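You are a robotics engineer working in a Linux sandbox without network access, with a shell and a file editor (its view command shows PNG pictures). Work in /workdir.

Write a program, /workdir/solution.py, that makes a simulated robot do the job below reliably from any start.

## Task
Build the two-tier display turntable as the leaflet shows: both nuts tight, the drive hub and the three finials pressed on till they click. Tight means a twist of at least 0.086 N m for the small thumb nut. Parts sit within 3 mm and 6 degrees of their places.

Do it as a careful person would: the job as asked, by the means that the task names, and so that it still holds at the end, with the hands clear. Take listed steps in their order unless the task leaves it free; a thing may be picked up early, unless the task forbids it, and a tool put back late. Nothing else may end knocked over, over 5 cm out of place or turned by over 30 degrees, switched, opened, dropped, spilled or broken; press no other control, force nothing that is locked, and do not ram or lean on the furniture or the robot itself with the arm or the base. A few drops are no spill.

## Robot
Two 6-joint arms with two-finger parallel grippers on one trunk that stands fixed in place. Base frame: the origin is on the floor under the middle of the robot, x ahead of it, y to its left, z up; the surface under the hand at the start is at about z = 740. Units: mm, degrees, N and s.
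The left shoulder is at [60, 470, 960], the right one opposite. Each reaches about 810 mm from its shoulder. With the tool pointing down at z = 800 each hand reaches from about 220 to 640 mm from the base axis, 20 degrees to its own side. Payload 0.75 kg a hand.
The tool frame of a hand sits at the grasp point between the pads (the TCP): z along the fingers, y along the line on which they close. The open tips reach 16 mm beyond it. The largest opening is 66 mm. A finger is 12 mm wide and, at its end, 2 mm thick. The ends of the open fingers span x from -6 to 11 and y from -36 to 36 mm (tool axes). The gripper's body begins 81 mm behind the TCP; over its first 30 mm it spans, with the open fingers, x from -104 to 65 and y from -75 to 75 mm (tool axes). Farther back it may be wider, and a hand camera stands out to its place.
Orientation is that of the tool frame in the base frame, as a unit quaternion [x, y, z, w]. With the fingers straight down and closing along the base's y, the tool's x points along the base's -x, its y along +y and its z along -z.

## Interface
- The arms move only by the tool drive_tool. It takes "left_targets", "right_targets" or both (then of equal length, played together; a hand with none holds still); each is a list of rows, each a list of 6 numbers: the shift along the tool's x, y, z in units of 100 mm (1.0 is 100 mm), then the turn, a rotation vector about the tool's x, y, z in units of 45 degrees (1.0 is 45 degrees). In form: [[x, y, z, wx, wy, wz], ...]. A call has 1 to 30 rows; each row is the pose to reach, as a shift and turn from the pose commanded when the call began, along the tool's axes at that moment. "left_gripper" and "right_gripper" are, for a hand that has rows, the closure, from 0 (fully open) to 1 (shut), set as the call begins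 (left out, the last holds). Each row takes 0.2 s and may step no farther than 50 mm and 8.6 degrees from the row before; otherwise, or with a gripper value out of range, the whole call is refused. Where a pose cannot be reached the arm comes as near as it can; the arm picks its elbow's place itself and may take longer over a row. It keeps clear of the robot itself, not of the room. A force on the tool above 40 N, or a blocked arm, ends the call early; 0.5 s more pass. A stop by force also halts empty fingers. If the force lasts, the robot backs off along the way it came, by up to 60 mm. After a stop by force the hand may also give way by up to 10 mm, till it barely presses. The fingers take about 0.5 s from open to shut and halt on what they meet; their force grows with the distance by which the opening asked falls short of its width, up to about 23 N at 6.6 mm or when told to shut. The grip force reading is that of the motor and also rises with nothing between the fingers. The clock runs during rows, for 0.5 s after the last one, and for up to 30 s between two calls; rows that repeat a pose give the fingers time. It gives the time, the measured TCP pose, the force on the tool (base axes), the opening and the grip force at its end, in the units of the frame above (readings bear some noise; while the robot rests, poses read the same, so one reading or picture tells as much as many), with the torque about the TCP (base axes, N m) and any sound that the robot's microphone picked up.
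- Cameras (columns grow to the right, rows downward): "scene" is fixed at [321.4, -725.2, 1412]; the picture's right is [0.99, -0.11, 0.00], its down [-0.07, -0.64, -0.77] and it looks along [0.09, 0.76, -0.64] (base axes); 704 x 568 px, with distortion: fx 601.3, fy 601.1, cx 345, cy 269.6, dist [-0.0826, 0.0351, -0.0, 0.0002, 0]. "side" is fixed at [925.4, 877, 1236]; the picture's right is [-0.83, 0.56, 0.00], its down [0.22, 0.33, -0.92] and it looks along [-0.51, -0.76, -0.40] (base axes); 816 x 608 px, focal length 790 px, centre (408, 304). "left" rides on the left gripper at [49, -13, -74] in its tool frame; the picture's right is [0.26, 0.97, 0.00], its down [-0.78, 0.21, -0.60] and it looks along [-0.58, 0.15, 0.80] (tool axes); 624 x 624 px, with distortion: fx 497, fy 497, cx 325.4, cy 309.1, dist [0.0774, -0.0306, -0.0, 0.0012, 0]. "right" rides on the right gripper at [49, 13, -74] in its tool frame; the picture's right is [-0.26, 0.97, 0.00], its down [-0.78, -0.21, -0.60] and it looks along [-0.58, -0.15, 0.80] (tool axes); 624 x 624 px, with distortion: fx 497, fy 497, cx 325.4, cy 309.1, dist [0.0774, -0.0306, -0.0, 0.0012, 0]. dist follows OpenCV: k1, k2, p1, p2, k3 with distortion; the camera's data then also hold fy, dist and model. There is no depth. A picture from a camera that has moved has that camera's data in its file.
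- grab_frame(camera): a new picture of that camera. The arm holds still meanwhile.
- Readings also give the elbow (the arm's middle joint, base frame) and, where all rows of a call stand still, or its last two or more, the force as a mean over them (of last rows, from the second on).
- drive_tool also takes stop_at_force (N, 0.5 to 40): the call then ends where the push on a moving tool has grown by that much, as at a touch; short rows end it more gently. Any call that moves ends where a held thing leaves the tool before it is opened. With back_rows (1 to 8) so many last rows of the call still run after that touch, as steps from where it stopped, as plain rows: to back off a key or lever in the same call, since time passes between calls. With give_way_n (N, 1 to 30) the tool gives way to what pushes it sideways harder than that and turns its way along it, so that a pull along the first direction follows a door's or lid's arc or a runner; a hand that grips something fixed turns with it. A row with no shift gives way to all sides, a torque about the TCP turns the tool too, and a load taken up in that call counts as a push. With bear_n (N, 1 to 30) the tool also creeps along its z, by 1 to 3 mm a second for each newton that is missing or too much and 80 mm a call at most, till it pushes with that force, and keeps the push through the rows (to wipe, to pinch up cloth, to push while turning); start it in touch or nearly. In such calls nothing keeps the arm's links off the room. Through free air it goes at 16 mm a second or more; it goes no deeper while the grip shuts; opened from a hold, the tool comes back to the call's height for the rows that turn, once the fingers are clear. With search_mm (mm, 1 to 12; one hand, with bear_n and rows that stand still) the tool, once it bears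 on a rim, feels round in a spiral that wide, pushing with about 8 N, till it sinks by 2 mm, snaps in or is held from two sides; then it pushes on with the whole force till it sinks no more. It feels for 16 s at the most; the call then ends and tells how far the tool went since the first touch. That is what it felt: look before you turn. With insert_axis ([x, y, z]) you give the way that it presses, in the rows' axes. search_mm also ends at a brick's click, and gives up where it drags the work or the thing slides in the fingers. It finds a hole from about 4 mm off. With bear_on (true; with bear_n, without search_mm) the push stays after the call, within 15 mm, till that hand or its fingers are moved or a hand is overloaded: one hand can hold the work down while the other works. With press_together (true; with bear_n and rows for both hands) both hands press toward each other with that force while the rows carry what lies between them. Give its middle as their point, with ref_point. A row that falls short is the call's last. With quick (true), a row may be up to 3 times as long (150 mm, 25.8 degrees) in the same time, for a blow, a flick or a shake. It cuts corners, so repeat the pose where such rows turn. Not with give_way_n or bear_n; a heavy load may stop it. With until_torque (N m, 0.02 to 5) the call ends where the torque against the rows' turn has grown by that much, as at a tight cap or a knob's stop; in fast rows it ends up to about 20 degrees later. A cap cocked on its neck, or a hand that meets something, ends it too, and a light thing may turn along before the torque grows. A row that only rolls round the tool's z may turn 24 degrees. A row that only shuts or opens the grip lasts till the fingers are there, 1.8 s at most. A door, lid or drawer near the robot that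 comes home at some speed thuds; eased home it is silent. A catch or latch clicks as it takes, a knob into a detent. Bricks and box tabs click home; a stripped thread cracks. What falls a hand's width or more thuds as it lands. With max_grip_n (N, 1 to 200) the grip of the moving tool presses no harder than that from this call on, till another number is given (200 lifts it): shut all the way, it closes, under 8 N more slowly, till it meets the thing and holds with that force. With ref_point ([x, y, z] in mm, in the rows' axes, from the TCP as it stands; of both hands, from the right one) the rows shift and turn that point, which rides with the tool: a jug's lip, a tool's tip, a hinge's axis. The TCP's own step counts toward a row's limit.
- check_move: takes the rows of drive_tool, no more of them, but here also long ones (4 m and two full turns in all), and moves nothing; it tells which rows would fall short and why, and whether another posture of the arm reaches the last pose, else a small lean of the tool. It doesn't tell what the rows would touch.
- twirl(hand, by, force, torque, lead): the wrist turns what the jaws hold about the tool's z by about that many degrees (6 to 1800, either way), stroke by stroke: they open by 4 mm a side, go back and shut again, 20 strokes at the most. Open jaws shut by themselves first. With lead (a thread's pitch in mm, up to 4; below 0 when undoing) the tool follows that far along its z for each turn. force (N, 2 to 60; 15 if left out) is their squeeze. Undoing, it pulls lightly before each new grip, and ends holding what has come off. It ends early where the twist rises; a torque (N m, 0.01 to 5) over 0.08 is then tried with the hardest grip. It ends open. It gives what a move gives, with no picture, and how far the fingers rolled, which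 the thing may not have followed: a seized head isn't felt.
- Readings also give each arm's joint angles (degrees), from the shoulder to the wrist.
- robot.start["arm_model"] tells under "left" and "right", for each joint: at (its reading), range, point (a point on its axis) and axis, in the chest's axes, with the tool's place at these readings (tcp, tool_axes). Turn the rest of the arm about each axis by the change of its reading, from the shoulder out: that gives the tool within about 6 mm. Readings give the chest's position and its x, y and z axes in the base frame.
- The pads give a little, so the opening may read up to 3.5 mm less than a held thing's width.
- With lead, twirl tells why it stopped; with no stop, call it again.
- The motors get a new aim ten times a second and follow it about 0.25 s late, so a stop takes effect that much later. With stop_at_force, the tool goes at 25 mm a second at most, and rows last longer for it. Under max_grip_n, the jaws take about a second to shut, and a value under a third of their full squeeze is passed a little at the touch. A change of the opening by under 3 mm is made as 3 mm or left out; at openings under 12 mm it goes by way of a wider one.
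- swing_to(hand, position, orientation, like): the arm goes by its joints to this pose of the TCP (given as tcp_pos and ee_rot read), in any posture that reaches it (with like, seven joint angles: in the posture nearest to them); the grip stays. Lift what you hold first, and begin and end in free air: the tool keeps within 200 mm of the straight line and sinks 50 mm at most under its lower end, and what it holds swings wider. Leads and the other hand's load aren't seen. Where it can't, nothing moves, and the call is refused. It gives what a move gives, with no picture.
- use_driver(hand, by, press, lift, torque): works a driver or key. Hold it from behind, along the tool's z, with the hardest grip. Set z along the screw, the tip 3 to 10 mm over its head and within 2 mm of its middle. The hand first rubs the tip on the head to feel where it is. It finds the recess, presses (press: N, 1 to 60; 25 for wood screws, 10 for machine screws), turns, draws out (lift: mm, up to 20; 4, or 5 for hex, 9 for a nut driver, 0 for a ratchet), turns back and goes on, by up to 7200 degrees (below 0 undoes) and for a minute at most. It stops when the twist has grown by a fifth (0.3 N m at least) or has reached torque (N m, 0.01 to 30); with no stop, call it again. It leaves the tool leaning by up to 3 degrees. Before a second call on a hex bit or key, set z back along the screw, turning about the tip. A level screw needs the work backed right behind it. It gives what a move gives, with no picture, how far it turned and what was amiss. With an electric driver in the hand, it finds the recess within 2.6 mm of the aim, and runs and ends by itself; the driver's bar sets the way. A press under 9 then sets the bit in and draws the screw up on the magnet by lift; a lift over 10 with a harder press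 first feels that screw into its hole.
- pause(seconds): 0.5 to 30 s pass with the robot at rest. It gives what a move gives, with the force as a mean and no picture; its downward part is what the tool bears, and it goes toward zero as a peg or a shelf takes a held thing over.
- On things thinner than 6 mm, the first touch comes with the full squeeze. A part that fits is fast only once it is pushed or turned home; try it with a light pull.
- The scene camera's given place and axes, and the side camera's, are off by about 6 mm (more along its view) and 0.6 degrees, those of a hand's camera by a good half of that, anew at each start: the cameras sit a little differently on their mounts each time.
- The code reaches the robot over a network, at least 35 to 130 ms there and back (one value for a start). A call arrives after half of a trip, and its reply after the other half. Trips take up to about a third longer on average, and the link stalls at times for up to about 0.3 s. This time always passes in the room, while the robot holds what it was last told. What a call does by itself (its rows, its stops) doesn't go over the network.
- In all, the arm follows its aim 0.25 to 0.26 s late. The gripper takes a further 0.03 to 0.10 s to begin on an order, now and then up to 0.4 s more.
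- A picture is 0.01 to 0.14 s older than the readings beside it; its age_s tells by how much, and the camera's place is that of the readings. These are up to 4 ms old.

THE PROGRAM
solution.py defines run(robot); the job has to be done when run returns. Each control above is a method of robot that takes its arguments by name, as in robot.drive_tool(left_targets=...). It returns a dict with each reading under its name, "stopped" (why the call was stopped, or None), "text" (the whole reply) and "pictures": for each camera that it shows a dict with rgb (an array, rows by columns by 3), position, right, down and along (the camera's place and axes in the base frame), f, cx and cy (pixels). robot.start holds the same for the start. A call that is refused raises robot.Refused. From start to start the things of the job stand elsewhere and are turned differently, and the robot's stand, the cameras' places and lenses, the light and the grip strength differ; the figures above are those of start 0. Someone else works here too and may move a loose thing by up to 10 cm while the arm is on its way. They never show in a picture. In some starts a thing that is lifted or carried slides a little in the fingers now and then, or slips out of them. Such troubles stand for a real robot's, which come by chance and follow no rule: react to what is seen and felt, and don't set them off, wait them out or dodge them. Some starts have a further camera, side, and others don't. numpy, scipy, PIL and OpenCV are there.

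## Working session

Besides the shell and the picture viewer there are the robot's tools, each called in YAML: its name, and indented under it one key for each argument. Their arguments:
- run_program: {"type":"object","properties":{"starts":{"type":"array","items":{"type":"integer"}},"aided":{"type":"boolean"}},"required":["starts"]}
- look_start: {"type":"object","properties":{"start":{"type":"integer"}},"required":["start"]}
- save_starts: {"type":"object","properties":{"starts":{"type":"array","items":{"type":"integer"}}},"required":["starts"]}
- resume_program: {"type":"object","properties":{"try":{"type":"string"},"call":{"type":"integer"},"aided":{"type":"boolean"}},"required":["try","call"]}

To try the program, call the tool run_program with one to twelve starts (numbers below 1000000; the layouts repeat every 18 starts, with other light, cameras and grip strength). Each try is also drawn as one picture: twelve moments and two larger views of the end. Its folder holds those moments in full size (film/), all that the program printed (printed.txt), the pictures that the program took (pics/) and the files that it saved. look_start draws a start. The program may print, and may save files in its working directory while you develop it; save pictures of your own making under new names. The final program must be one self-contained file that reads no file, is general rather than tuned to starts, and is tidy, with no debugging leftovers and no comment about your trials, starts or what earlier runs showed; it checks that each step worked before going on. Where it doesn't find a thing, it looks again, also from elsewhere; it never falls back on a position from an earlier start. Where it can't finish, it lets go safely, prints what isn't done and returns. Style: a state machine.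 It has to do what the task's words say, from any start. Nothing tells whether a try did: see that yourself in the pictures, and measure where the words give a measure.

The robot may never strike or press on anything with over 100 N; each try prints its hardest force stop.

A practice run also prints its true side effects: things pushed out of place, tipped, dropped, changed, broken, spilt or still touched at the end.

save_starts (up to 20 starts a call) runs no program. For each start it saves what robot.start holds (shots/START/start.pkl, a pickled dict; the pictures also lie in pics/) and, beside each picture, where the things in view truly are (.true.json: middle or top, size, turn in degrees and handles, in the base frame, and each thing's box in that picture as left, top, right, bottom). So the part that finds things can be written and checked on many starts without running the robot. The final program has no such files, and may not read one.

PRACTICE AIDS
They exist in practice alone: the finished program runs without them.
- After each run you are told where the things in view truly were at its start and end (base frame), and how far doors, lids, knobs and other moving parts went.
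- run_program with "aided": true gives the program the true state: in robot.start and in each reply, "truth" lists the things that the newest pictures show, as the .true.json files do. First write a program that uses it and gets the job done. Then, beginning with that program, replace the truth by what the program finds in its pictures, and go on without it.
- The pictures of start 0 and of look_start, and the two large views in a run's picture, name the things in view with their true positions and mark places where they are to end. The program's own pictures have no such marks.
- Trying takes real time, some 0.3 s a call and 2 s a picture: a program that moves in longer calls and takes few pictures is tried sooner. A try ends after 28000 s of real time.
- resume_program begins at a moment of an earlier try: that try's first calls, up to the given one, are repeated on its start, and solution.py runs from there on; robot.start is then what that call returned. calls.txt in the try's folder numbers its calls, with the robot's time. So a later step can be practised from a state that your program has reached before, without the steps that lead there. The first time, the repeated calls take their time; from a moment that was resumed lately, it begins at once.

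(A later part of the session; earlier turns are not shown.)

View /tmp/last.png

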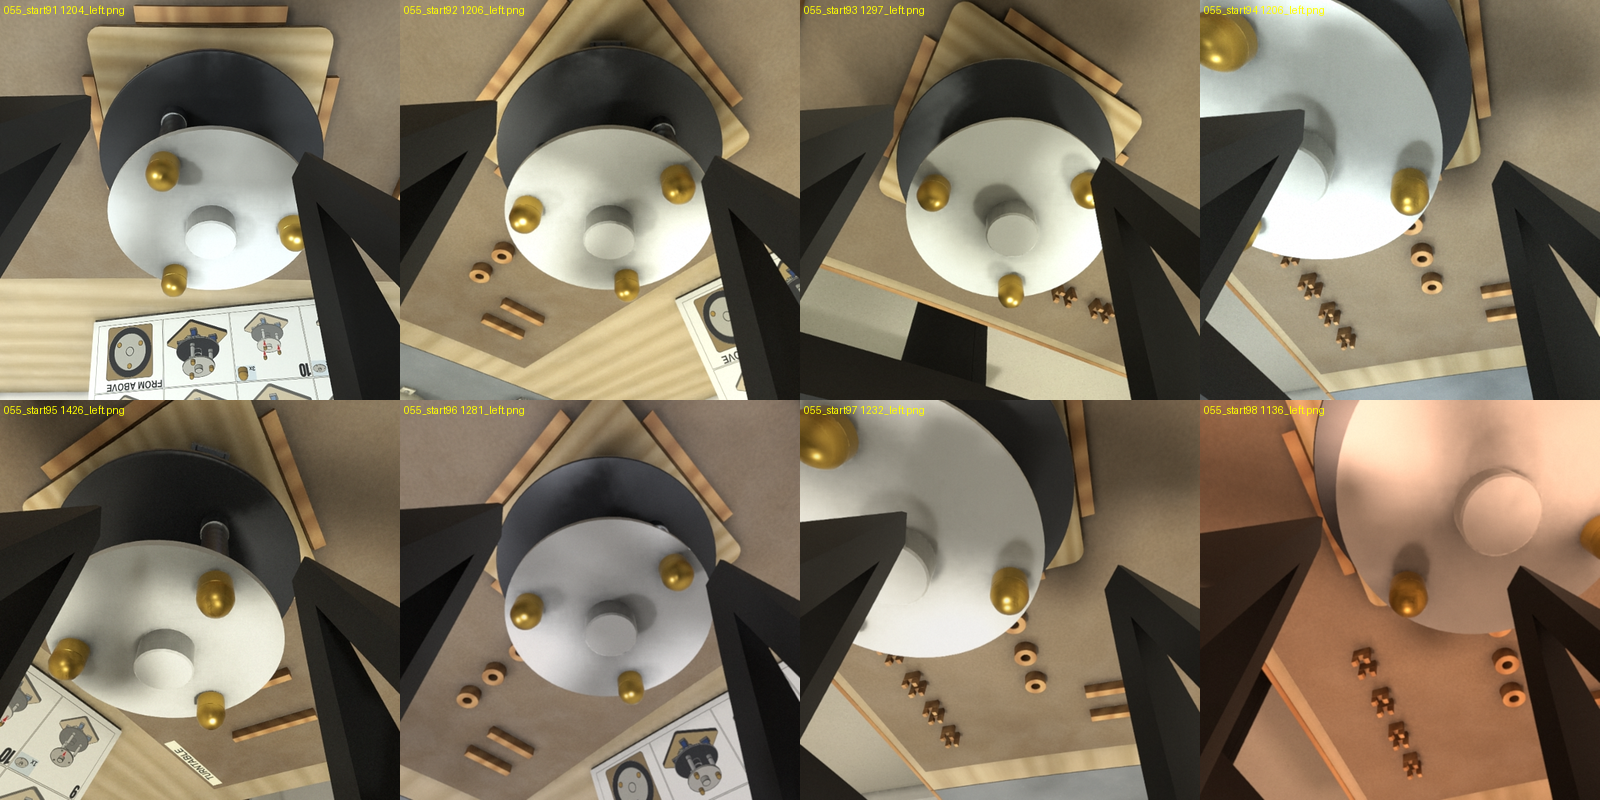

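run_program:
  starts: [99,101,102,103,104,105,106,107]

```text
start 99: the program ran to its end; ended at 270 s after 94 calls; force stops 0; side effects: none; picture: runs/056_start99/film.png
truly, at the start (base frame, mm): green gear motor middle [571.0, -35.0, 767.0], turned -166.0 degrees; roller bracket middle [339.0, 443.0, 766.0], turned -4.0 degrees; orange roller middle [365.0, -15.0, 762.0], turned 166.0 degrees; roller bracket middle [627.0, 282.0, 766.0], turned 150.0 degrees; orange roller middle [365.0, -73.0, 762.0], turned 166.0 degrees; roller bracket middle [324.0, 488.0, 766.0], turned 87.0 degrees; orange roller middle [365.0, -131.0, 762.0], turned 166.0 degrees; roller bracket middle [306.0, 384.0, 766.0], turned -95.0 degrees; orange roller middle [365.0, -189.0, 762.0], turned 166.0 degrees; black platter middle [519.0, 467.0, 768.0], turned -92.0 degrees; pillar middle [505.0, -10.0, 788.0], turned -90.0 degrees; pillar middle [505.0, -60.0, 788.0], turned -90.0 degrees; pillar middle [505.0, -110.0, 788.0], turned -90.0 degrees; white upper tier middle [595.0, -170.0, 771.0], turned -90.0 degrees; small thumb nut middle [320.0, -224.0, 755.0], turned -101.0 degrees; small thumb nut middle [481.0, -221.0, 755.0], turned 21.0 degrees
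truly, at the end (base frame, mm): green gear motor middle [648.0, 19.0, 767.0], turned -163.0 degrees; roller bracket middle [339.0, 443.0, 766.0], turned -4.0 degrees; orange roller middle [365.0, -15.0, 762.0], turned 166.0 degrees; roller bracket middle [627.0, 282.0, 766.0], turned 150.0 degrees; orange roller middle [365.0, -73.0, 762.0], turned 166.0 degrees; roller bracket middle [324.0, 488.0, 766.0], turned 87.0 degrees; orange roller middle [365.0, -131.0, 762.0], turned 166.0 degrees; roller bracket middle [306.0, 384.0, 766.0], turned -95.0 degrees; orange roller middle [365.0, -189.0, 762.0], turned 166.0 degrees; black platter middle [519.0, 467.0, 768.0], turned -92.0 degrees; pillar middle [505.0, -10.0, 788.0], turned -90.0 degrees; pillar middle [505.0, -60.0, 788.0], turned -90.0 degrees; pillar middle [505.0, -110.0, 788.0], turned -90.0 degrees; white upper tier middle [595.0, -170.0, 771.0], turned -90.0 degrees; small thumb nut middle [320.0, -224.0, 755.0], turned -101.0 degrees; small thumb nut middle [481.0, -221.0, 755.0], turned 21.0 degrees
Not done: 1 of 1 motor parts are not in place and fast.
Not done: 2 of 2 nut parts are not in place and fast.
Not done: 1 of 1 hub parts are not in place and fast.
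Not done: 4 of 4 bracket parts are not in place and fast.
Not done: 4 of 4 roller parts are not in place and fast.
Not done: 1 of 1 platter parts are not in place and fast.
Not done: 3 of 3 pillar parts are not in place and fast.
Not done: 1 of 1 tier parts are not in place and fast.
Not done: 3 of 3 finial parts are not in place and fast.

start 101: the program ran to its end; ended at 1544 s after 1245 calls; force stops 0; side effects: none; picture: runs/056_start101/film.png
truly, at the start (base frame, mm): green gear motor middle [443.0, -176.0, 767.0], turned 128.0 degrees; roller bracket middle [495.0, 315.0, 766.0], turned -16.0 degrees; orange roller middle [365.0, 35.0, 762.0], turned 92.0 degrees; roller bracket middle [298.0, 567.0, 766.0], turned -35.0 degrees; orange roller middle [365.0, -23.0, 762.0], turned 92.0 degrees; roller bracket middle [368.0, 293.0, 766.0], turned -16.0 degrees; orange roller middle [365.0, -81.0, 762.0], turned 92.0 degrees; roller bracket middle [421.0, 345.0, 766.0], turned -161.0 degrees; orange roller middle [365.0, -139.0, 762.0], turned 92.0 degrees; black platter middle [519.0, 541.0, 767.0], turned 151.0 degrees; pillar middle [505.0, 40.0, 788.0], turned -90.0 degrees; pillar middle [505.0, -10.0, 788.0], turned -90.0 degrees; pillar middle [505.0, -60.0, 788.0], turned -90.0 degrees; white upper tier middle [595.0, -120.0, 771.0], turned -90.0 degrees; small thumb nut middle [289.0, -130.0, 755.0], turned -171.0 degrees; small thumb nut middle [447.0, 14.0, 755.0], turned -96.0 degrees
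truly, at the end (base frame, mm): green gear motor middle [490.0, 165.0, 779.0], turned -90.0 degrees; roller bracket middle [538.0, 239.0, 778.0], turned 45.0 degrees; orange roller middle [442.0, 142.0, 791.0], turned 123.0 degrees; roller bracket middle [442.0, 142.0, 778.0], turned -135.0 degrees; orange roller middle [538.0, 239.0, 791.0], turned -45.0 degrees; roller bracket middle [538.0, 143.0, 778.0], turned -45.0 degrees; orange roller middle [538.0, 142.0, 791.0], turned -170.0 degrees; roller bracket middle [441.0, 239.0, 778.0], turned 135.0 degrees; orange roller middle [442.0, 238.0, 791.0], turned 45.0 degrees; black platter middle [491.0, 191.0, 813.0], turned 118.0 degrees; pillar middle [445.0, 166.0, 848.0], turned -79.0 degrees; pillar middle [492.0, 243.0, 848.0], turned -68.0 degrees; pillar middle [535.0, 163.0, 848.0], turned -91.0 degrees; white upper tier middle [491.0, 191.0, 883.0], turned -2.0 degrees; small thumb nut middle [519.0, 176.0, 787.0], turned 146.0 degrees; small thumb nut middle [461.0, 176.0, 787.0], turned 176.0 degrees
Done: all parts are in place, both nuts withstood 0.092 N m, and 4 parts clicked.

start 102: the program ran to its end; ended at 1484 s after 1169 calls; force stops 0; side effects: none; picture: runs/056_start102/film.png
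truly, at the start (base frame, mm): green gear motor middle [530.0, -253.0, 764.0], turned 9.0 degrees; roller bracket middle [361.0, 131.0, 766.0], turned -31.0 degrees; orange roller middle [365.0, 35.0, 762.0], turned 170.0 degrees; roller bracket middle [385.0, 360.0, 766.0], turned 101.0 degrees; orange roller middle [365.0, -23.0, 762.0], turned 170.0 degrees; roller bracket middle [324.0, 421.0, 766.0], turned 123.0 degrees; orange roller middle [365.0, -81.0, 762.0], turned 170.0 degrees; roller bracket middle [516.0, 329.0, 766.0], turned -91.0 degrees; orange roller middle [365.0, -139.0, 762.0], turned 170.0 degrees; black platter middle [527.0, 544.0, 766.0], turned -19.0 degrees; pillar middle [505.0, 40.0, 788.0], turned -90.0 degrees; pillar middle [505.0, -10.0, 788.0], turned -90.0 degrees; pillar middle [505.0, -60.0, 788.0], turned -90.0 degrees; white upper tier middle [595.0, -120.0, 771.0], turned -90.0 degrees; small thumb nut middle [579.0, 41.0, 755.0], turned -40.0 degrees; small thumb nut middle [659.0, 168.0, 755.0], turned -170.0 degrees
truly, at the end (base frame, mm): green gear motor middle [490.0, 165.0, 779.0], turned -90.0 degrees; roller bracket middle [538.0, 238.0, 778.0], turned 45.0 degrees; orange roller middle [442.0, 141.0, 791.0], turned -45.0 degrees; roller bracket middle [442.0, 142.0, 778.0], turned 45.0 degrees; orange roller middle [538.0, 238.0, 791.0], turned -45.0 degrees; roller bracket middle [441.0, 238.0, 778.0], turned 135.0 degrees; orange roller middle [539.0, 141.0, 791.0], turned 47.0 degrees; roller bracket middle [538.0, 142.0, 778.0], turned -45.0 degrees; orange roller middle [442.0, 238.0, 791.0], turned 45.0 degrees; black platter middle [491.0, 190.0, 813.0], turned -120.0 degrees; pillar middle [446.0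, 164.0, 848.0], turned -89.0 degrees; pillar middle [491.0, 242.0, 848.0], turned -74.0 degrees; pillar middle [536.0, 164.0, 848.0], turned -89.0 degrees; white upper tier middle [491.0, 189.0, 883.0], turned 0.0 degrees; small thumb nut middle [461.0, 176.0, 787.0], turned -176.0 degrees; small thumb nut middle [519.0, 176.0, 787.0], turned 75.0 degrees
Done: all parts are in place, both nuts withstood 0.092 N m, and 4 parts clicked.

start 103: the program ran to its end; ended at 1683 s after 1338 calls; force stops 0; side effects: none; picture: runs/056_start103/film.png
truly, at the start (base frame, mm): green gear motor middle [612.0, 81.0, 767.0], turned -90.0 degrees; roller bracket middle [377.0, 301.0, 766.0], turned -170.0 degrees; orange roller middle [415.0, 85.0, 762.0], turned 175.0 degrees; roller bracket middle [648.0, 400.0, 766.0], turned -172.0 degrees; orange roller middle [415.0, 27.0, 762.0], turned 175.0 degrees; roller bracket middle [377.0, 237.0, 766.0], turned -121.0 degrees; orange roller middle [415.0, -31.0, 762.0], turned 175.0 degrees; roller bracket middle [369.0, 379.0, 766.0], turned -21.0 degrees; orange roller middle [415.0, -89.0, 762.0], turned 175.0 degrees; black platter middle [573.0, 604.0, 766.0], turned 127.0 degrees; pillar middle [555.0, 90.0, 788.0], turned -90.0 degrees; pillar middle [555.0, 40.0, 788.0], turned -90.0 degrees; pillar middle [555.0, -10.0, 788.0], turned -90.0 degrees; white upper tier middle [645.0, -70.0, 771.0], turned -90.0 degrees; small thumb nut middle [699.0, 301.0, 755.0], turned 156.0 degrees; small thumb nut middle [558.0, -187.0, 755.0], turned 54.0 degrees
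truly, at the end (base frame, mm): green gear motor middle [540.0, 215.0, 779.0], turned -90.0 degrees; roller bracket middle [492.0, 192.0, 778.0], turned -135.0 degrees; orange roller middle [492.0, 287.0, 791.0], turned -147.0 degrees; roller bracket middle [588.0, 192.0, 778.0], turned -45.0 degrees; orange roller middle [588.0, 287.0, 791.0], turned 127.0 degrees; roller bracket middle [588.0, 288.0, 778.0], turned -135.0 degrees; orange roller middle [588.0, 191.0, 791.0], turned -136.0 degrees; roller bracket middle [491.0, 288.0, 778.0], turned -45.0 degrees; orange roller middle [492.0, 192.0, 791.0], turned 135.0 degrees; black platter middle [539.0, 240.0, 813.0], turned 119.0 degrees; pillar middle [494.0, 215.0, 848.0], turned 35.0 degrees; pillar middle [540.0, 292.0, 848.0], turned -76.0 degrees; pillar middle [584.0, 214.0, 848.0], turned -89.0 degrees; white upper tier middle [539.0, 240.0, 883.0], turned -1.0 degrees; small thumb nut middle [511.0, 226.0, 787.0], turned -138.0 degrees; small thumb nut middle [569.0, 226.0, 787.0], turned 102.0 degrees
Done: all parts are in place, both nuts withstood 0.092 N m, and 4 parts clicked.

start 104: the program ran to its end; ended at 1335 s after 1067 calls; force stops 0; side effects: none; picture: runs/056_start104/film.png
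truly, at the start (base frame, mm): green gear motor middle [650.0, 128.0, 767.0], turned 127.0 degrees; roller bracket middle [439.0, 139.0, 766.0], turned -97.0 degrees; orange roller middle [365.0, 135.0, 762.0], turned 166.0 degrees; roller bracket middle [660.0, 382.0, 766.0], turned 75.0 degrees; orange roller middle [365.0, 77.0, 762.0], turned 166.0 degrees; roller bracket middle [311.0, 672.0, 766.0], turned 171.0 degrees; orange roller middle [365.0, 19.0, 762.0], turned 166.0 degrees; roller bracket middle [313.0, 582.0, 766.0], turned -64.0 degrees; orange roller middle [365.0, -39.0, 762.0], turned 166.0 degrees; black platter middle [550.0, 535.0, 771.0], turned -94.0 degrees; pillar middle [505.0, 140.0, 788.0], turned -90.0 degrees; pillar middle [505.0, 90.0, 788.0], turned -90.0 degrees; pillar middle [505.0, 40.0, 788.0], turned -90.0 degrees; white upper tier middle [595.0, -20.0, 771.0], turned -90.0 degrees; small thumb nut middle [292.0, 153.0, 755.0], turned 102.0 degrees; small thumb nut middle [331.0, 116.0, 755.0], turned 176.0 degrees
truly, at the end (base frame, mm): green gear motor middle [489.0, 265.0, 779.0], turned -90.0 degrees; roller bracket middle [538.0, 242.0, 778.0], turned -45.0 degrees; orange roller middle [442.0, 338.0, 791.0], turned 46.0 degrees; roller bracket middle [538.0, 338.0, 778.0], turned 45.0 degrees; orange roller middle [539.0, 242.0, 791.0], turned 47.0 degrees; roller bracket middle [442.0, 242.0, 778.0], turned 45.0 degrees; orange roller middle [539.0, 339.0, 791.0], turned -46.0 degrees; roller bracket middle [441.0, 338.0, 778.0], turned -45.0 degrees; orange roller middle [442.0, 243.0, 791.0], turned -45.0 degrees; black platter middle [490.0, 290.0, 813.0], turned -120.0 degrees; pillar middle [535.0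, 263.0, 848.0], turned -79.0 degrees; pillar middle [445.0, 264.0, 848.0], turned -78.0 degrees; pillar middle [490.0, 341.0, 848.0], turned -60.0 degrees; white upper tier middle [490.0, 290.0, 883.0], turned 0.0 degrees; small thumb nut middle [518.0, 276.0, 787.0], turned 104.0 degrees; small thumb nut middle [461.0, 276.0, 787.0], turned -171.0 degrees
Done: all parts are in place, both nuts withstood 0.092 N m, and 4 parts clicked.

start 105: the program ran to its end; ended at 1563 s after 1242 calls; force stops 0; side effects: none; picture: runs/056_start105/film.png
truly, at the start (base frame, mm): green gear motor middle [648.0, 285.0, 767.0], turned 76.0 degrees; roller bracket middle [620.0, 201.0, 766.0], turned 159.0 degrees; orange roller middle [365.0, 35.0, 762.0], turned 177.0 degrees; roller bracket middle [477.0, 570.0, 766.0], turned -96.0 degrees; orange roller middle [365.0, -23.0, 762.0], turned 177.0 degrees; roller bracket middle [353.0, 254.0, 766.0], turned 11.0 degrees; orange roller middle [365.0, -81.0, 762.0], turned 177.0 degrees; roller bracket middle [288.0, 488.0, 766.0], turned -96.0 degrees; orange roller middle [365.0, -139.0, 762.0], turned 177.0 degrees; black platter middle [530.0, 435.0, 771.0], turned -90.0 degrees; pillar middle [505.0, 40.0, 788.0], turned -90.0 degrees; pillar middle [505.0, -10.0, 788.0], turned -90.0 degrees; pillar middle [505.0, -60.0, 788.0], turned -90.0 degrees; white upper tier middle [595.0, -120.0, 771.0], turned -90.0 degrees; small thumb nut middle [641.0, 151.0, 755.0], turned -70.0 degrees; small thumb nut middle [376.0, -177.0, 755.0], turned 77.0 degrees
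truly, at the end (base frame, mm): green gear motor middle [490.0, 165.0, 779.0], turned -91.0 degrees; roller bracket middle [538.0, 142.0, 778.0], turned 135.0 degrees; orange roller middle [539.0, 238.0, 791.0], turned 135.0 degrees; roller bracket middle [442.0, 142.0, 778.0], turned -135.0 degrees; orange roller middle [539.0, 141.0, 791.0], turned -138.0 degrees; roller bracket middle [539.0, 238.0, 778.0], turned 45.0 degrees; orange roller middle [442.0, 238.0, 791.0], turned -135.0 degrees; roller bracket middle [442.0, 238.0, 778.0], turned -45.0 degrees; orange roller middle [442.0, 143.0, 791.0], turned 135.0 degrees; black platter middle [491.0, 190.0, 813.0], turned -121.0 degrees; pillar middle [446.0, 165.0, 848.0], turned -78.0 degrees; pillar middle [492.0, 242.0, 848.0], turned -62.0 degrees; pillar middle [536.0, 163.0, 848.0], turned -88.0 degrees; white upper tier middle [491.0, 189.0, 883.0], turned -1.0 degrees; small thumb nut middle [519.0, 176.0, 787.0], turned 111.0 degrees; red drive hub middle [490.0, 190.0, 795.0], turned -1.0 degrees
Done: all parts are in place, both nuts withstood 0.092 N m, and 4 parts clicked.

start 106: the program ran to its end; ended at 1547 s after 1207 calls; force stops 0; side effects: none; picture: runs/056_start106/film.png
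truly, at the start (base frame, mm): green gear motor middle [523.0, -259.0, 762.0], turned -82.0 degrees; roller bracket middle [344.0, 513.0, 766.0], turned 169.0 degrees; orange roller middle [365.0, 35.0, 762.0], turned 175.0 degrees; roller bracket middle [429.0, 335.0, 766.0], turned -178.0 degrees; orange roller middle [365.0, -23.0, 762.0], turned 175.0 degrees; roller bracket middle [473.0, 318.0, 766.0], turned 49.0 degrees; orange roller middle [365.0, -81.0, 762.0], turned 175.0 degrees; roller bracket middle [320.0, 334.0, 766.0], turned 101.0 degrees; orange roller middle [365.0, -139.0, 762.0], turned 175.0 degrees; black platter middle [528.0, 524.0, 767.0], turned -111.0 degrees; pillar middle [505.0, 40.0, 788.0], turned -90.0 degrees; pillar middle [505.0, -10.0, 788.0], turned -90.0 degrees; pillar middle [505.0, -60.0, 788.0], turned -90.0 degrees; white upper tier middle [595.0, -120.0, 771.0], turned -90.0 degrees; small thumb nut middle [328.0, 233.0, 755.0], turned -22.0 degrees; small thumb nut middle [475.0, 57.0, 755.0], turned -83.0 degrees
truly, at the end (base frame, mm): green gear motor middle [490.0, 164.0, 779.0], turned -90.0 degrees; roller bracket middle [538.0, 142.0, 778.0], turned -45.0 degrees; orange roller middle [540.0, 238.0, 791.0], turned 138.0 degrees; roller bracket middle [442.0, 238.0, 778.0], turned 135.0 degrees; orange roller middle [443.0, 142.0, 791.0], turned 135.0 degrees; roller bracket middle [443.0, 142.0, 778.0], turned 45.0 degrees; orange roller middle [443.0, 238.0, 791.0], turned -135.0 degrees; roller bracket middle [539.0, 238.0, 778.0], turned 45.0 degrees; orange roller middle [539.0, 142.0, 791.0], turned 51.0 degrees; black platter middle [492.0, 189.0, 813.0], turned -121.0 degrees; pillar middle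 [447.0, 164.0, 848.0], turned -70.0 degrees; pillar middle [493.0, 241.0, 848.0], turned -75.0 degrees; pillar middle [537.0, 163.0, 848.0], turned -90.0 degrees; white upper tier middle [492.0, 190.0, 883.0], turned -1.0 degrees; small thumb nut middle [519.0, 176.0, 787.0], turned -26.0 degrees; small thumb nut middle [461.0, 176.0, 787.0], turned -85.0 degrees
Done: all parts are in place, both nuts withstood 0.092 N m, and 4 parts clicked.

start 107: the program ran to its end; ended at 1438 s after 1122 calls; force stops 0; side effects: none; picture: runs/056_start107/film.png
truly, at the start (base frame, mm): green gear motor middle [435.0, -130.0, 767.0], turned 15.0 degrees; roller bracket middle [336.0, 449.0, 766.0], turned -171.0 degrees; orange roller middle [365.0, 135.0, 762.0], turned -155.0 degrees; roller bracket middle [299.0, 232.0, 766.0], turned -119.0 degrees; orange roller middle [365.0, 77.0, 762.0], turned -154.0 degrees; roller bracket middle [492.0, 413.0, 766.0], turned -73.0 degrees; orange roller middle [365.0, 19.0, 762.0], turned -154.0 degrees; roller bracket middle [331.0, 660.0, 766.0], turned -72.0 degrees; orange roller middle [365.0, -39.0, 762.0], turned -154.0 degrees; black platter middle [530.0, 606.0, 769.0], turned 109.0 degrees; pillar middle [505.0, 140.0, 788.0], turned -90.0 degrees; pillar middle [505.0, 90.0, 788.0], turned -90.0 degrees; pillar middle [505.0, 40.0, 788.0], turned -90.0 degrees; white upper tier middle [595.0, -20.0, 771.0], turned -90.0 degrees; small thumb nut middle [314.0, -35.0, 755.0], turned -122.0 degrees; small thumb nut middle [617.0, -112.0, 755.0], turned -66.0 degrees
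truly, at the end (base frame, mm): green gear motor middle [490.0, 265.0, 779.0], turned -90.0 degrees; roller bracket middle [442.0, 242.0, 778.0], turned -135.0 degrees; orange roller middle [539.0, 338.0, 791.0], turned 135.0 degrees; roller bracket middle [539.0, 338.0, 778.0], turned -135.0 degrees; orange roller middle [539.0, 241.0, 791.0], turned 51.0 degrees; roller bracket middle [442.0, 338.0, 778.0], turned -45.0 degrees; orange roller middle [442.0, 338.0, 791.0], turned 45.0 degrees; roller bracket middle [538.0, 242.0, 778.0], turned -45.0 degrees; orange roller middle [443.0, 242.0, 791.0], turned 135.0 degrees; black platter middle [492.0, 290.0, 813.0], turned 120.0 degrees; pillar middle [447.0, 264.0, 848.0], turned -88.0 degrees; pillar middle [537.0, 264.0, 848.0], turned -73.0 degrees; pillar middle [492.0, 342.0, 848.0], turned -57.0 degrees; white upper tier middle [492.0, 289.0, 883.0], turned 0.0 degrees; small thumb nut middle [461.0, 276.0, 787.0], turned -109.0 degrees; small thumb nut middle [519.0, 276.0, 787.0], turned 125.0 degrees
Done: all parts are in place, both nuts withstood 0.092 N m, and 4 parts clicked.
```

View /workdir/runs/056_start99/film.png

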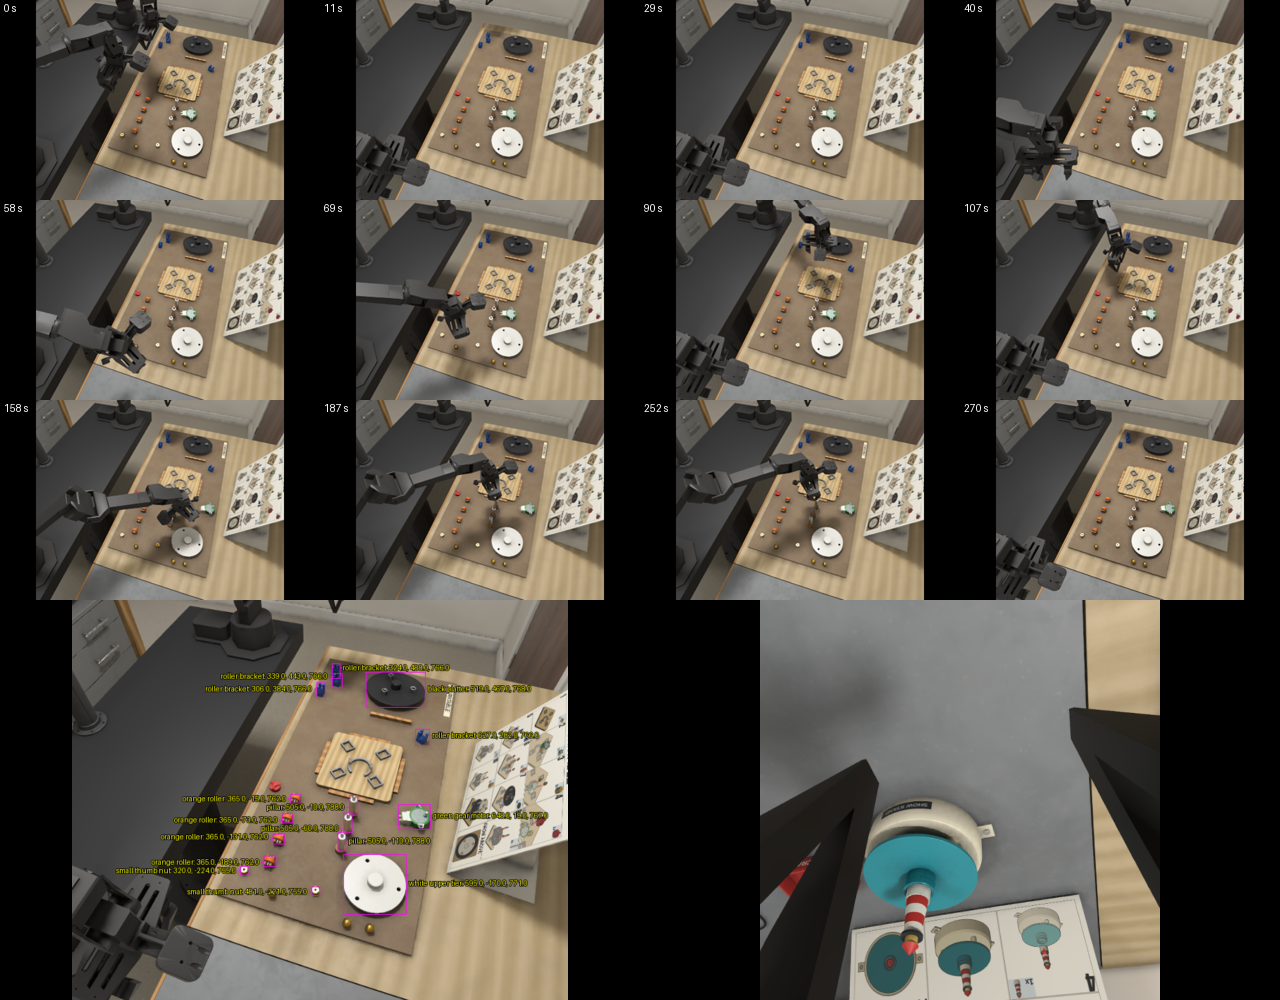

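```bash
cd /workdir; tail -42 runs/056_start99/calls.txt | cut -c1-110; ls runs/056_start99/pics | grep png | tail -24 | tr '\n' ' '; cat src/k_plan.py
```

```text
53 96.6 s drive_tool
54 96.8 s grab_frame
55 100.1 s drive_tool
56 100.2 s grab_frame
57 106.7 s drive_tool
58 106.8 s grab_frame
59 110.7 s drive_tool
60 110.8 s grab_frame
61 113.7 s drive_tool
62 113.9 s grab_frame
63 148.7 s drive_tool
64 155.4 s drive_tool
65 158.1 s drive_tool
66 158.2 s grab_frame
67 159.2 s swing_to
68 165.3 s drive_tool
69 165.5 s grab_frame
70 177.5 s drive_tool
71 177.6 s grab_frame
72 182.3 s drive_tool
73 182.4 s grab_frame
74 187.3 s drive_tool
75 187.5 s grab_frame
76 202.5 s drive_tool
77 202.6 s grab_frame
78 207.3 s drive_tool
79 207.5 s grab_frame
80 212.4 s drive_tool
81 212.5 s grab_frame
82 227.3 s drive_tool
83 227.4 s grab_frame
84 232.1 s drive_tool
85 232.2 s grab_frame
86 237.1 s drive_tool
87 237.2 s grab_frame
88 252.0 s drive_tool
89 252.1 s grab_frame
90 256.8 s drive_tool
91 257.0 s grab_frame
92 261.9 s drive_tool
93 262.0 s grab_frame
94 269.5 s drive_tool
056_right.png 058_right.png 062_left.png 065_left.png 067_left.png 070_left.png 072_left.png 075_left.png 077_left.png 080_left.png 086_right.png 089_right.png 092_right.png 094_right.png 097_right.png 100_right.png 102_right.png 104_right.png 107_right.png 109_right.png 111_right.png 114_right.png 116_right.png 118_right.png from j_scene import *  # dev

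# ---------------------------------------------------------------------------
# Planning: which part goes where, by which arm, and whether it is set down on the way
# ---------------------------------------------------------------------------

HOVER, STEEPEST, RELAY_COST, CLEARING_COST = 42.0, 52.0, 9.0, 12.0
# The least gap under the hand: the one that is wanted, and the one that is put up with where nothing else works.
CLEAR, GRAZING = 0.4, -2.5
FOREARM_POINTS = np.array([(x, y, -42) for x in range(100, 290, 20) for y in (-20, 0, 20)])


class Transfer:
    """One pick and place: the part, the arm, the grasp, the tool's pose at the pick, and the slot."""

    def __init__(self, thing, arm, grasp, tool, slot):
        self.thing, self.arm, self.grasp, self.tool, self.slot = thing, arm, grasp, tool, slot
        self.origin = Slot(thing.kind, None, thing.pose, 13 * (thing.kind in SEATS), False)
        self.held, self.goal, self.tries = None, None, 0

    @property
    def target(self):
        """The tool's pose when the held part has reached its goal."""
        return self.goal @ inv(self.held)

    @property
    def point(self):
        """Where the held part is, in the tool's frame."""
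        return self.held[:3, 3]

    @property
    def holding(self):
        return self.held is not None and abs(self.arm.width + 1 - self.grasp.width) < 2.5


def tilt_of(poses):
    return np.degrees(np.arccos(np.clip(-poses[..., 2, 2], -1, 1)))


def posture_costs(arm, tools, widths, spare, heights, least_gap=GRAZING):
    """How awkward it is for an arm to work at each of some tool poses, opening by spare there; inf where it can't."""
    costs, tilt = np.full(len(tools), np.inf), tilt_of(tools)
    wrist = tools[:, :3, 3] - WRIST_TO_TCP * tools[:, :3, 2] - arm.shoulder
    index = np.flatnonzero((tilt < STEEPEST) & (np.linalg.norm(wrist, axis=1) < UPPER_ARM + FOREARM + 15))
    if not len(index):
        return costs
    q = arm.joints(tools[index])
    room = np.minimum(np.minimum(q - JOINT_LOW, JOINT_HIGH - q).min(1), arm.room(shift(z=30) @ tools[index]))
    costs[index] = np.where(room > 0, (tilt[index] / 20)**2 + 6 * ramp(q[:, 2], 62, 31)**3 + 5 * ramp(room, 10, 0)**2
                            + (q[:, 3] / 60)**2 + (q[:, 5] / 170)**2, np.inf)
    costs[index[heights.gap(arm.frames(arm.inverse(tools[index]))[2], FOREARM_POINTS, 12) < 0]] = np.inf
    for width in np.unique(widths):
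        index = np.flatnonzero(np.isfinite(costs) & (widths == width))
        if len(index):
            gap = np.minimum.reduce([heights.hand_gap(tools[index] @ shift(z=-back), width + more)
                                     for back, more in ((0, 0), (0, spare), (12, spare), (25, spare))])
            roomy = heights.hand_gap(tools[index], width + spare + 4, 2) > 0
            tightness = 2 * ramp(gap, 3, CLEAR) + 3 * ~roomy + (4 - 2 * gap) * (gap < 0)
            costs[index] += np.where(gap > least_gap, tightness, np.inf)
    return costs


def widest_opening(heights, tool, width):
    """How far the fingers can open around a part."""
    poses = np.array([tool @ shift(z=-back) for back in (0, 10, 20)])
    for spare in (14, 11, 8):
        if heights.hand_gap(poses, width + spare, 1).min() > 0.3:
            return min(width + spare, FULL_OPENING)
    return width + 6


def best_goal(arm, move, held, heights):
    """Of the poses in which a held part fills its slot, the one that suits the arm best, or None."""
    goals = move.slot.pose @ move.thing.kind.symmetries
    tools = goals @ inv(held)
    costs = posture_costs(arm, tools, move.grasp.width, 4, heights)
    costs += np.abs(arm.joints(tools) - arm.q).max(1) / 200
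    return goals[costs.argmin()] if np.isfinite(costs.min()) else None


def stance(arms, point, tip, rolls, opening, heights):
    """The arm and the tool's pose, as upright as can be, with which a point of the tool works at a point."""
    options = []
    for arm in arms:
        frame = shift(*point) @ rz(heading(point - arm.shoulder))
        tools = np.array([frame @ ry(-tilt) @ TOOL_DOWN @ rz(roll) @ shift(*-tip)
                          for tilt in range(0, 50, 2) for roll in rolls])
        costs = posture_costs(arm, tools, opening, 0, heights) + 0.1 * tilt_of(tools)
        options.append((costs.min(), arm, tools[costs.argmin()]))
    return min(options, key=lambda option: option[0])[1:]


class Planner:
    """Chooses the next transfer. A table holds a cost for each arm and grasp."""

    def __init__(self, scene, arms, least_gap):
        self.scene, self.arms, self.least_gap = scene, arms, least_gap

    def table(self, kind, pose, heights):
        """The table for holding a part at a pose in the best way, and the tool's poses for it."""
        holds = np.array([grasp.pose for grasp in kind.grasps])
        tools = pose @ kind.symmetries[:, None] @ holds
        widths = np.tile([grasp.width for grasp in kind.grasps], len(tools))
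        costs = np.array([posture_costs(arm, tools.reshape(-1, 4, 4), widths, 6, heights, self.least_gap)
                          for arm in self.arms]).reshape(len(self.arms), *tools.shape[:2])
        for arm, failed in self.scene.failures:
            apart = inv(failed) @ tools
            near = np.linalg.norm(apart[..., :3, 3], axis=-1) < 25
            alike = 1 + 2 * (np.abs(apart[..., 1, 1]) > 0.9) + 3 * (apart[..., 2, 2] > 0.98)
            costs[self.arms.index(arm)] += near * alike
        return (costs.min(1) + [0.7 * grasp.cost for grasp in kind.grasps],
                tools[costs.argmin(1), np.arange(len(holds))])

    def pick_cost(self, thing, heights):
        return self.table(thing.kind, thing.pose, heights)[0].min()

    def transfer(self, thing, options):
        """The cheapest transfer of a part, from pairs of a table and a slot; None if none can be done."""
        pick, tools = self.table(thing.kind, thing.pose, self.scene.heights(thing))
        place, slot = min(options, key=lambda option: (pick + option[0]).min(), default=(np.inf, None))
        if np.isinf((pick + place).min()):
            return None
        a, g = np.unravel_index((pick + place).argmin(), pick.shape)
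        log('plan', thing.kind.name, thing.centre.round(), self.arms[a].side, 'to', slot.pose[:3, 3].round(), slot.final,  # dev
            'costs', round(pick[a, g], 1), round(place[a, g], 1), 'tilt', round(tilt_of(tools[a, g])))  # dev
        return Transfer(thing, self.arms[a], thing.kind.grasps[g], tools[a, g], slot)

    def perches(self, heights):
        """Points between two like fixtures on which the tier can lie."""
        disc = np.array([(*polar(r, angle), 0) for r in range(0, 72, 7) for angle in range(0, 360, 6)])
        points = [np.r_[(a.centre + b.centre)[:2] / 2, 2 * a.centre[2] - a.bottom] for kind in (HOLDER, CRADLE)
                  for a, b in combinations(self.scene.all(kind), 2) if norm(a.centre - b.centre) < 125]
        return [point for point in points if heights.under(point + disc, 3).max() < point[2] + 3]

    def spots(self, radius, inset, heights, avoid):
        """Free points of the mat: some that both arms reach, and some that suit one of them."""
        spots, chosen = heights.free_spots(radius), []
        spots = spots[(self.scene.ground.inset(spots) > inset) & (np.linalg.norm(spots - avoid[:2], axis=1) > 170)]
        far = np.array([np.linalg.norm(spots - arm.shoulder[:2], axis=1) for arm in self.arms])
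        for rating in (far.max(0),) * 4 + tuple(np.abs(far - 470) + 0.3 * far[::-1]) * 2:
            if len(spots) and np.isfinite(rating.min()):
                chosen.append(np.r_[spots[rating.argmin()], heights.floor])
                rating[np.linalg.norm(spots - chosen[-1][:2], axis=1) < 45] = np.inf
        return chosen

    def relay_slots(self, thing, rests, heights, avoid):
        """Slots in which a part can be set down to be taken anew."""
        kind, slots = thing.kind, []
        for rest in rests:
            rest, upright = shift(*-apply(rest, kind.shape.centre)[:2]) @ rest, rest[2, 2] > 0.99
            radius = np.linalg.norm(apply(rest, kind.shape.corners)[:, :2], axis=1).max()
            points = self.spots(radius + 12, 25 if upright else 60, heights, avoid)
            points += self.perches(heights) if kind is TIER else []
            slots += [Slot(kind, None, shift(*point) @ rz(yaw) @ rest, 0, False) for point in points
                      for yaw in range(0, max(kind.period, 1) if upright else 360, 20 if upright else 30)]
        return slots

    def relay(self, thing, place, heights, direct=(), avoid=np.zeros(3)):
        """The first transfer toward a place, with up to two stops, or a direct one if that is cheaper."""
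        kind = thing.kind
        slots = [slot for slot in self.scene.empty_seats(kind, thing) if norm((slot.pose[:3, 3] - avoid)[:2]) > 170]
        for rests in ([], kind.rests[:1], kind.rests[1:])[not slots:]:
            slots += self.relay_slots(thing, rests, heights, avoid)
            tables = [self.table(kind, slot.pose, heights)[0] for slot in slots]
            best = place
            for _ in range(2):
                onward = [table + (table + best).min() + RELAY_COST for table in tables]
                best = np.min([place, *onward], axis=0)
            move = self.transfer(thing, [*direct, *zip(onward, slots)])
            if move:
                return move
        return None

    def set_aside(self, thing, avoid=np.zeros(3)):
        """A transfer to a spot where a part can wait for its turn."""
        future = self.scene.ahead(thing.kind)
        heights = future.heights(thing)
        place = self.table(thing.kind, future.open_slots(thing.kind)[0].pose, heights)[0]
        return self.relay(thing, place, heights, avoid=avoid)

    def make_way(self, thing):
        """A transfer of another part that stands in the way of the hand, where that is worth while."""
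        cost = self.pick_cost(thing, self.scene.heights(thing))
        near = sorted((other for other in self.scene.loose(*PARTS) if other is not thing),
                      key=lambda other: norm(other.centre - thing.centre) - other.kind.shape.radius)[:4]
        groups = [group for count in (1, 2, 3) for group in combinations(near, count) if cost > CLEARING_COST * count]
        costs = [self.pick_cost(thing, self.scene.heights(thing, *group)) + CLEARING_COST * len(group)
                 for group in groups]
        blockers = dict.fromkeys(other for k in np.argsort(costs) if costs[k] < cost for other in groups[k])
        return next(filter(None, (self.set_aside(other, thing.centre) for other in blockers)), None)

    def look_ahead(self, kind):
        """A transfer that saves a part of a later step from being shut in behind the build, or None."""
        loose = self.scene.loose(*PARTS)
        for thing in self.scene.loose(*PARTS[PARTS.index(kind) + 1:]):
            if thing.assessed is not thing.pose:
                now, later = (self.pick_cost(thing, scene.heights(thing, *loose))
                              for scene in (self.scene, self.scene.ahead(thing.kind)))
                move = later > now + 6 and (self.make_way(thing) or self.set_aside(thing))
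                if move:
                    return move
                thing.assessed = None if later > now + 6 else thing.pose
        return None

    def advance(self, things, slots):
        """The next transfer for some like parts and their open slots, or None. Hard slots come first."""
        kind, heights = things[0].kind, [self.scene.heights(thing) for thing in things]
        picks = [self.table(kind, thing.pose, around)[0] for thing, around in zip(things, heights)]
        around = heights[0] if len(things) == 1 else self.scene.heights()
        places = [self.table(kind, slot.pose, around)[0] for slot in slots]
        direct = np.array([[(pick + place).min() for place in places] for pick in picks])
        least = np.array([[pick.min() + place.min() + RELAY_COST for place in places] for pick in picks])
        pairs = list(zip(*linear_sum_assignment(np.minimum(np.minimum(direct, least + 5), 1e3))))
        easy = [pair for pair in pairs if direct[pair] < least[pair] + 3]
        pairs.sort(key=lambda pair: (picks[pair[0]].min() > CLEARING_COST,
                                     -places[pair[1]].min() if pair in easy else least[pair]))
        for i, j in pairs:
            options = [(places[j], slots[j])]
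            move = self.make_way(things[i]) or (self.transfer(things[i], options) if (i, j) in easy else
                                                self.relay(things[i], places[j], heights[i], options))
            if move:
                return move
        return None
```

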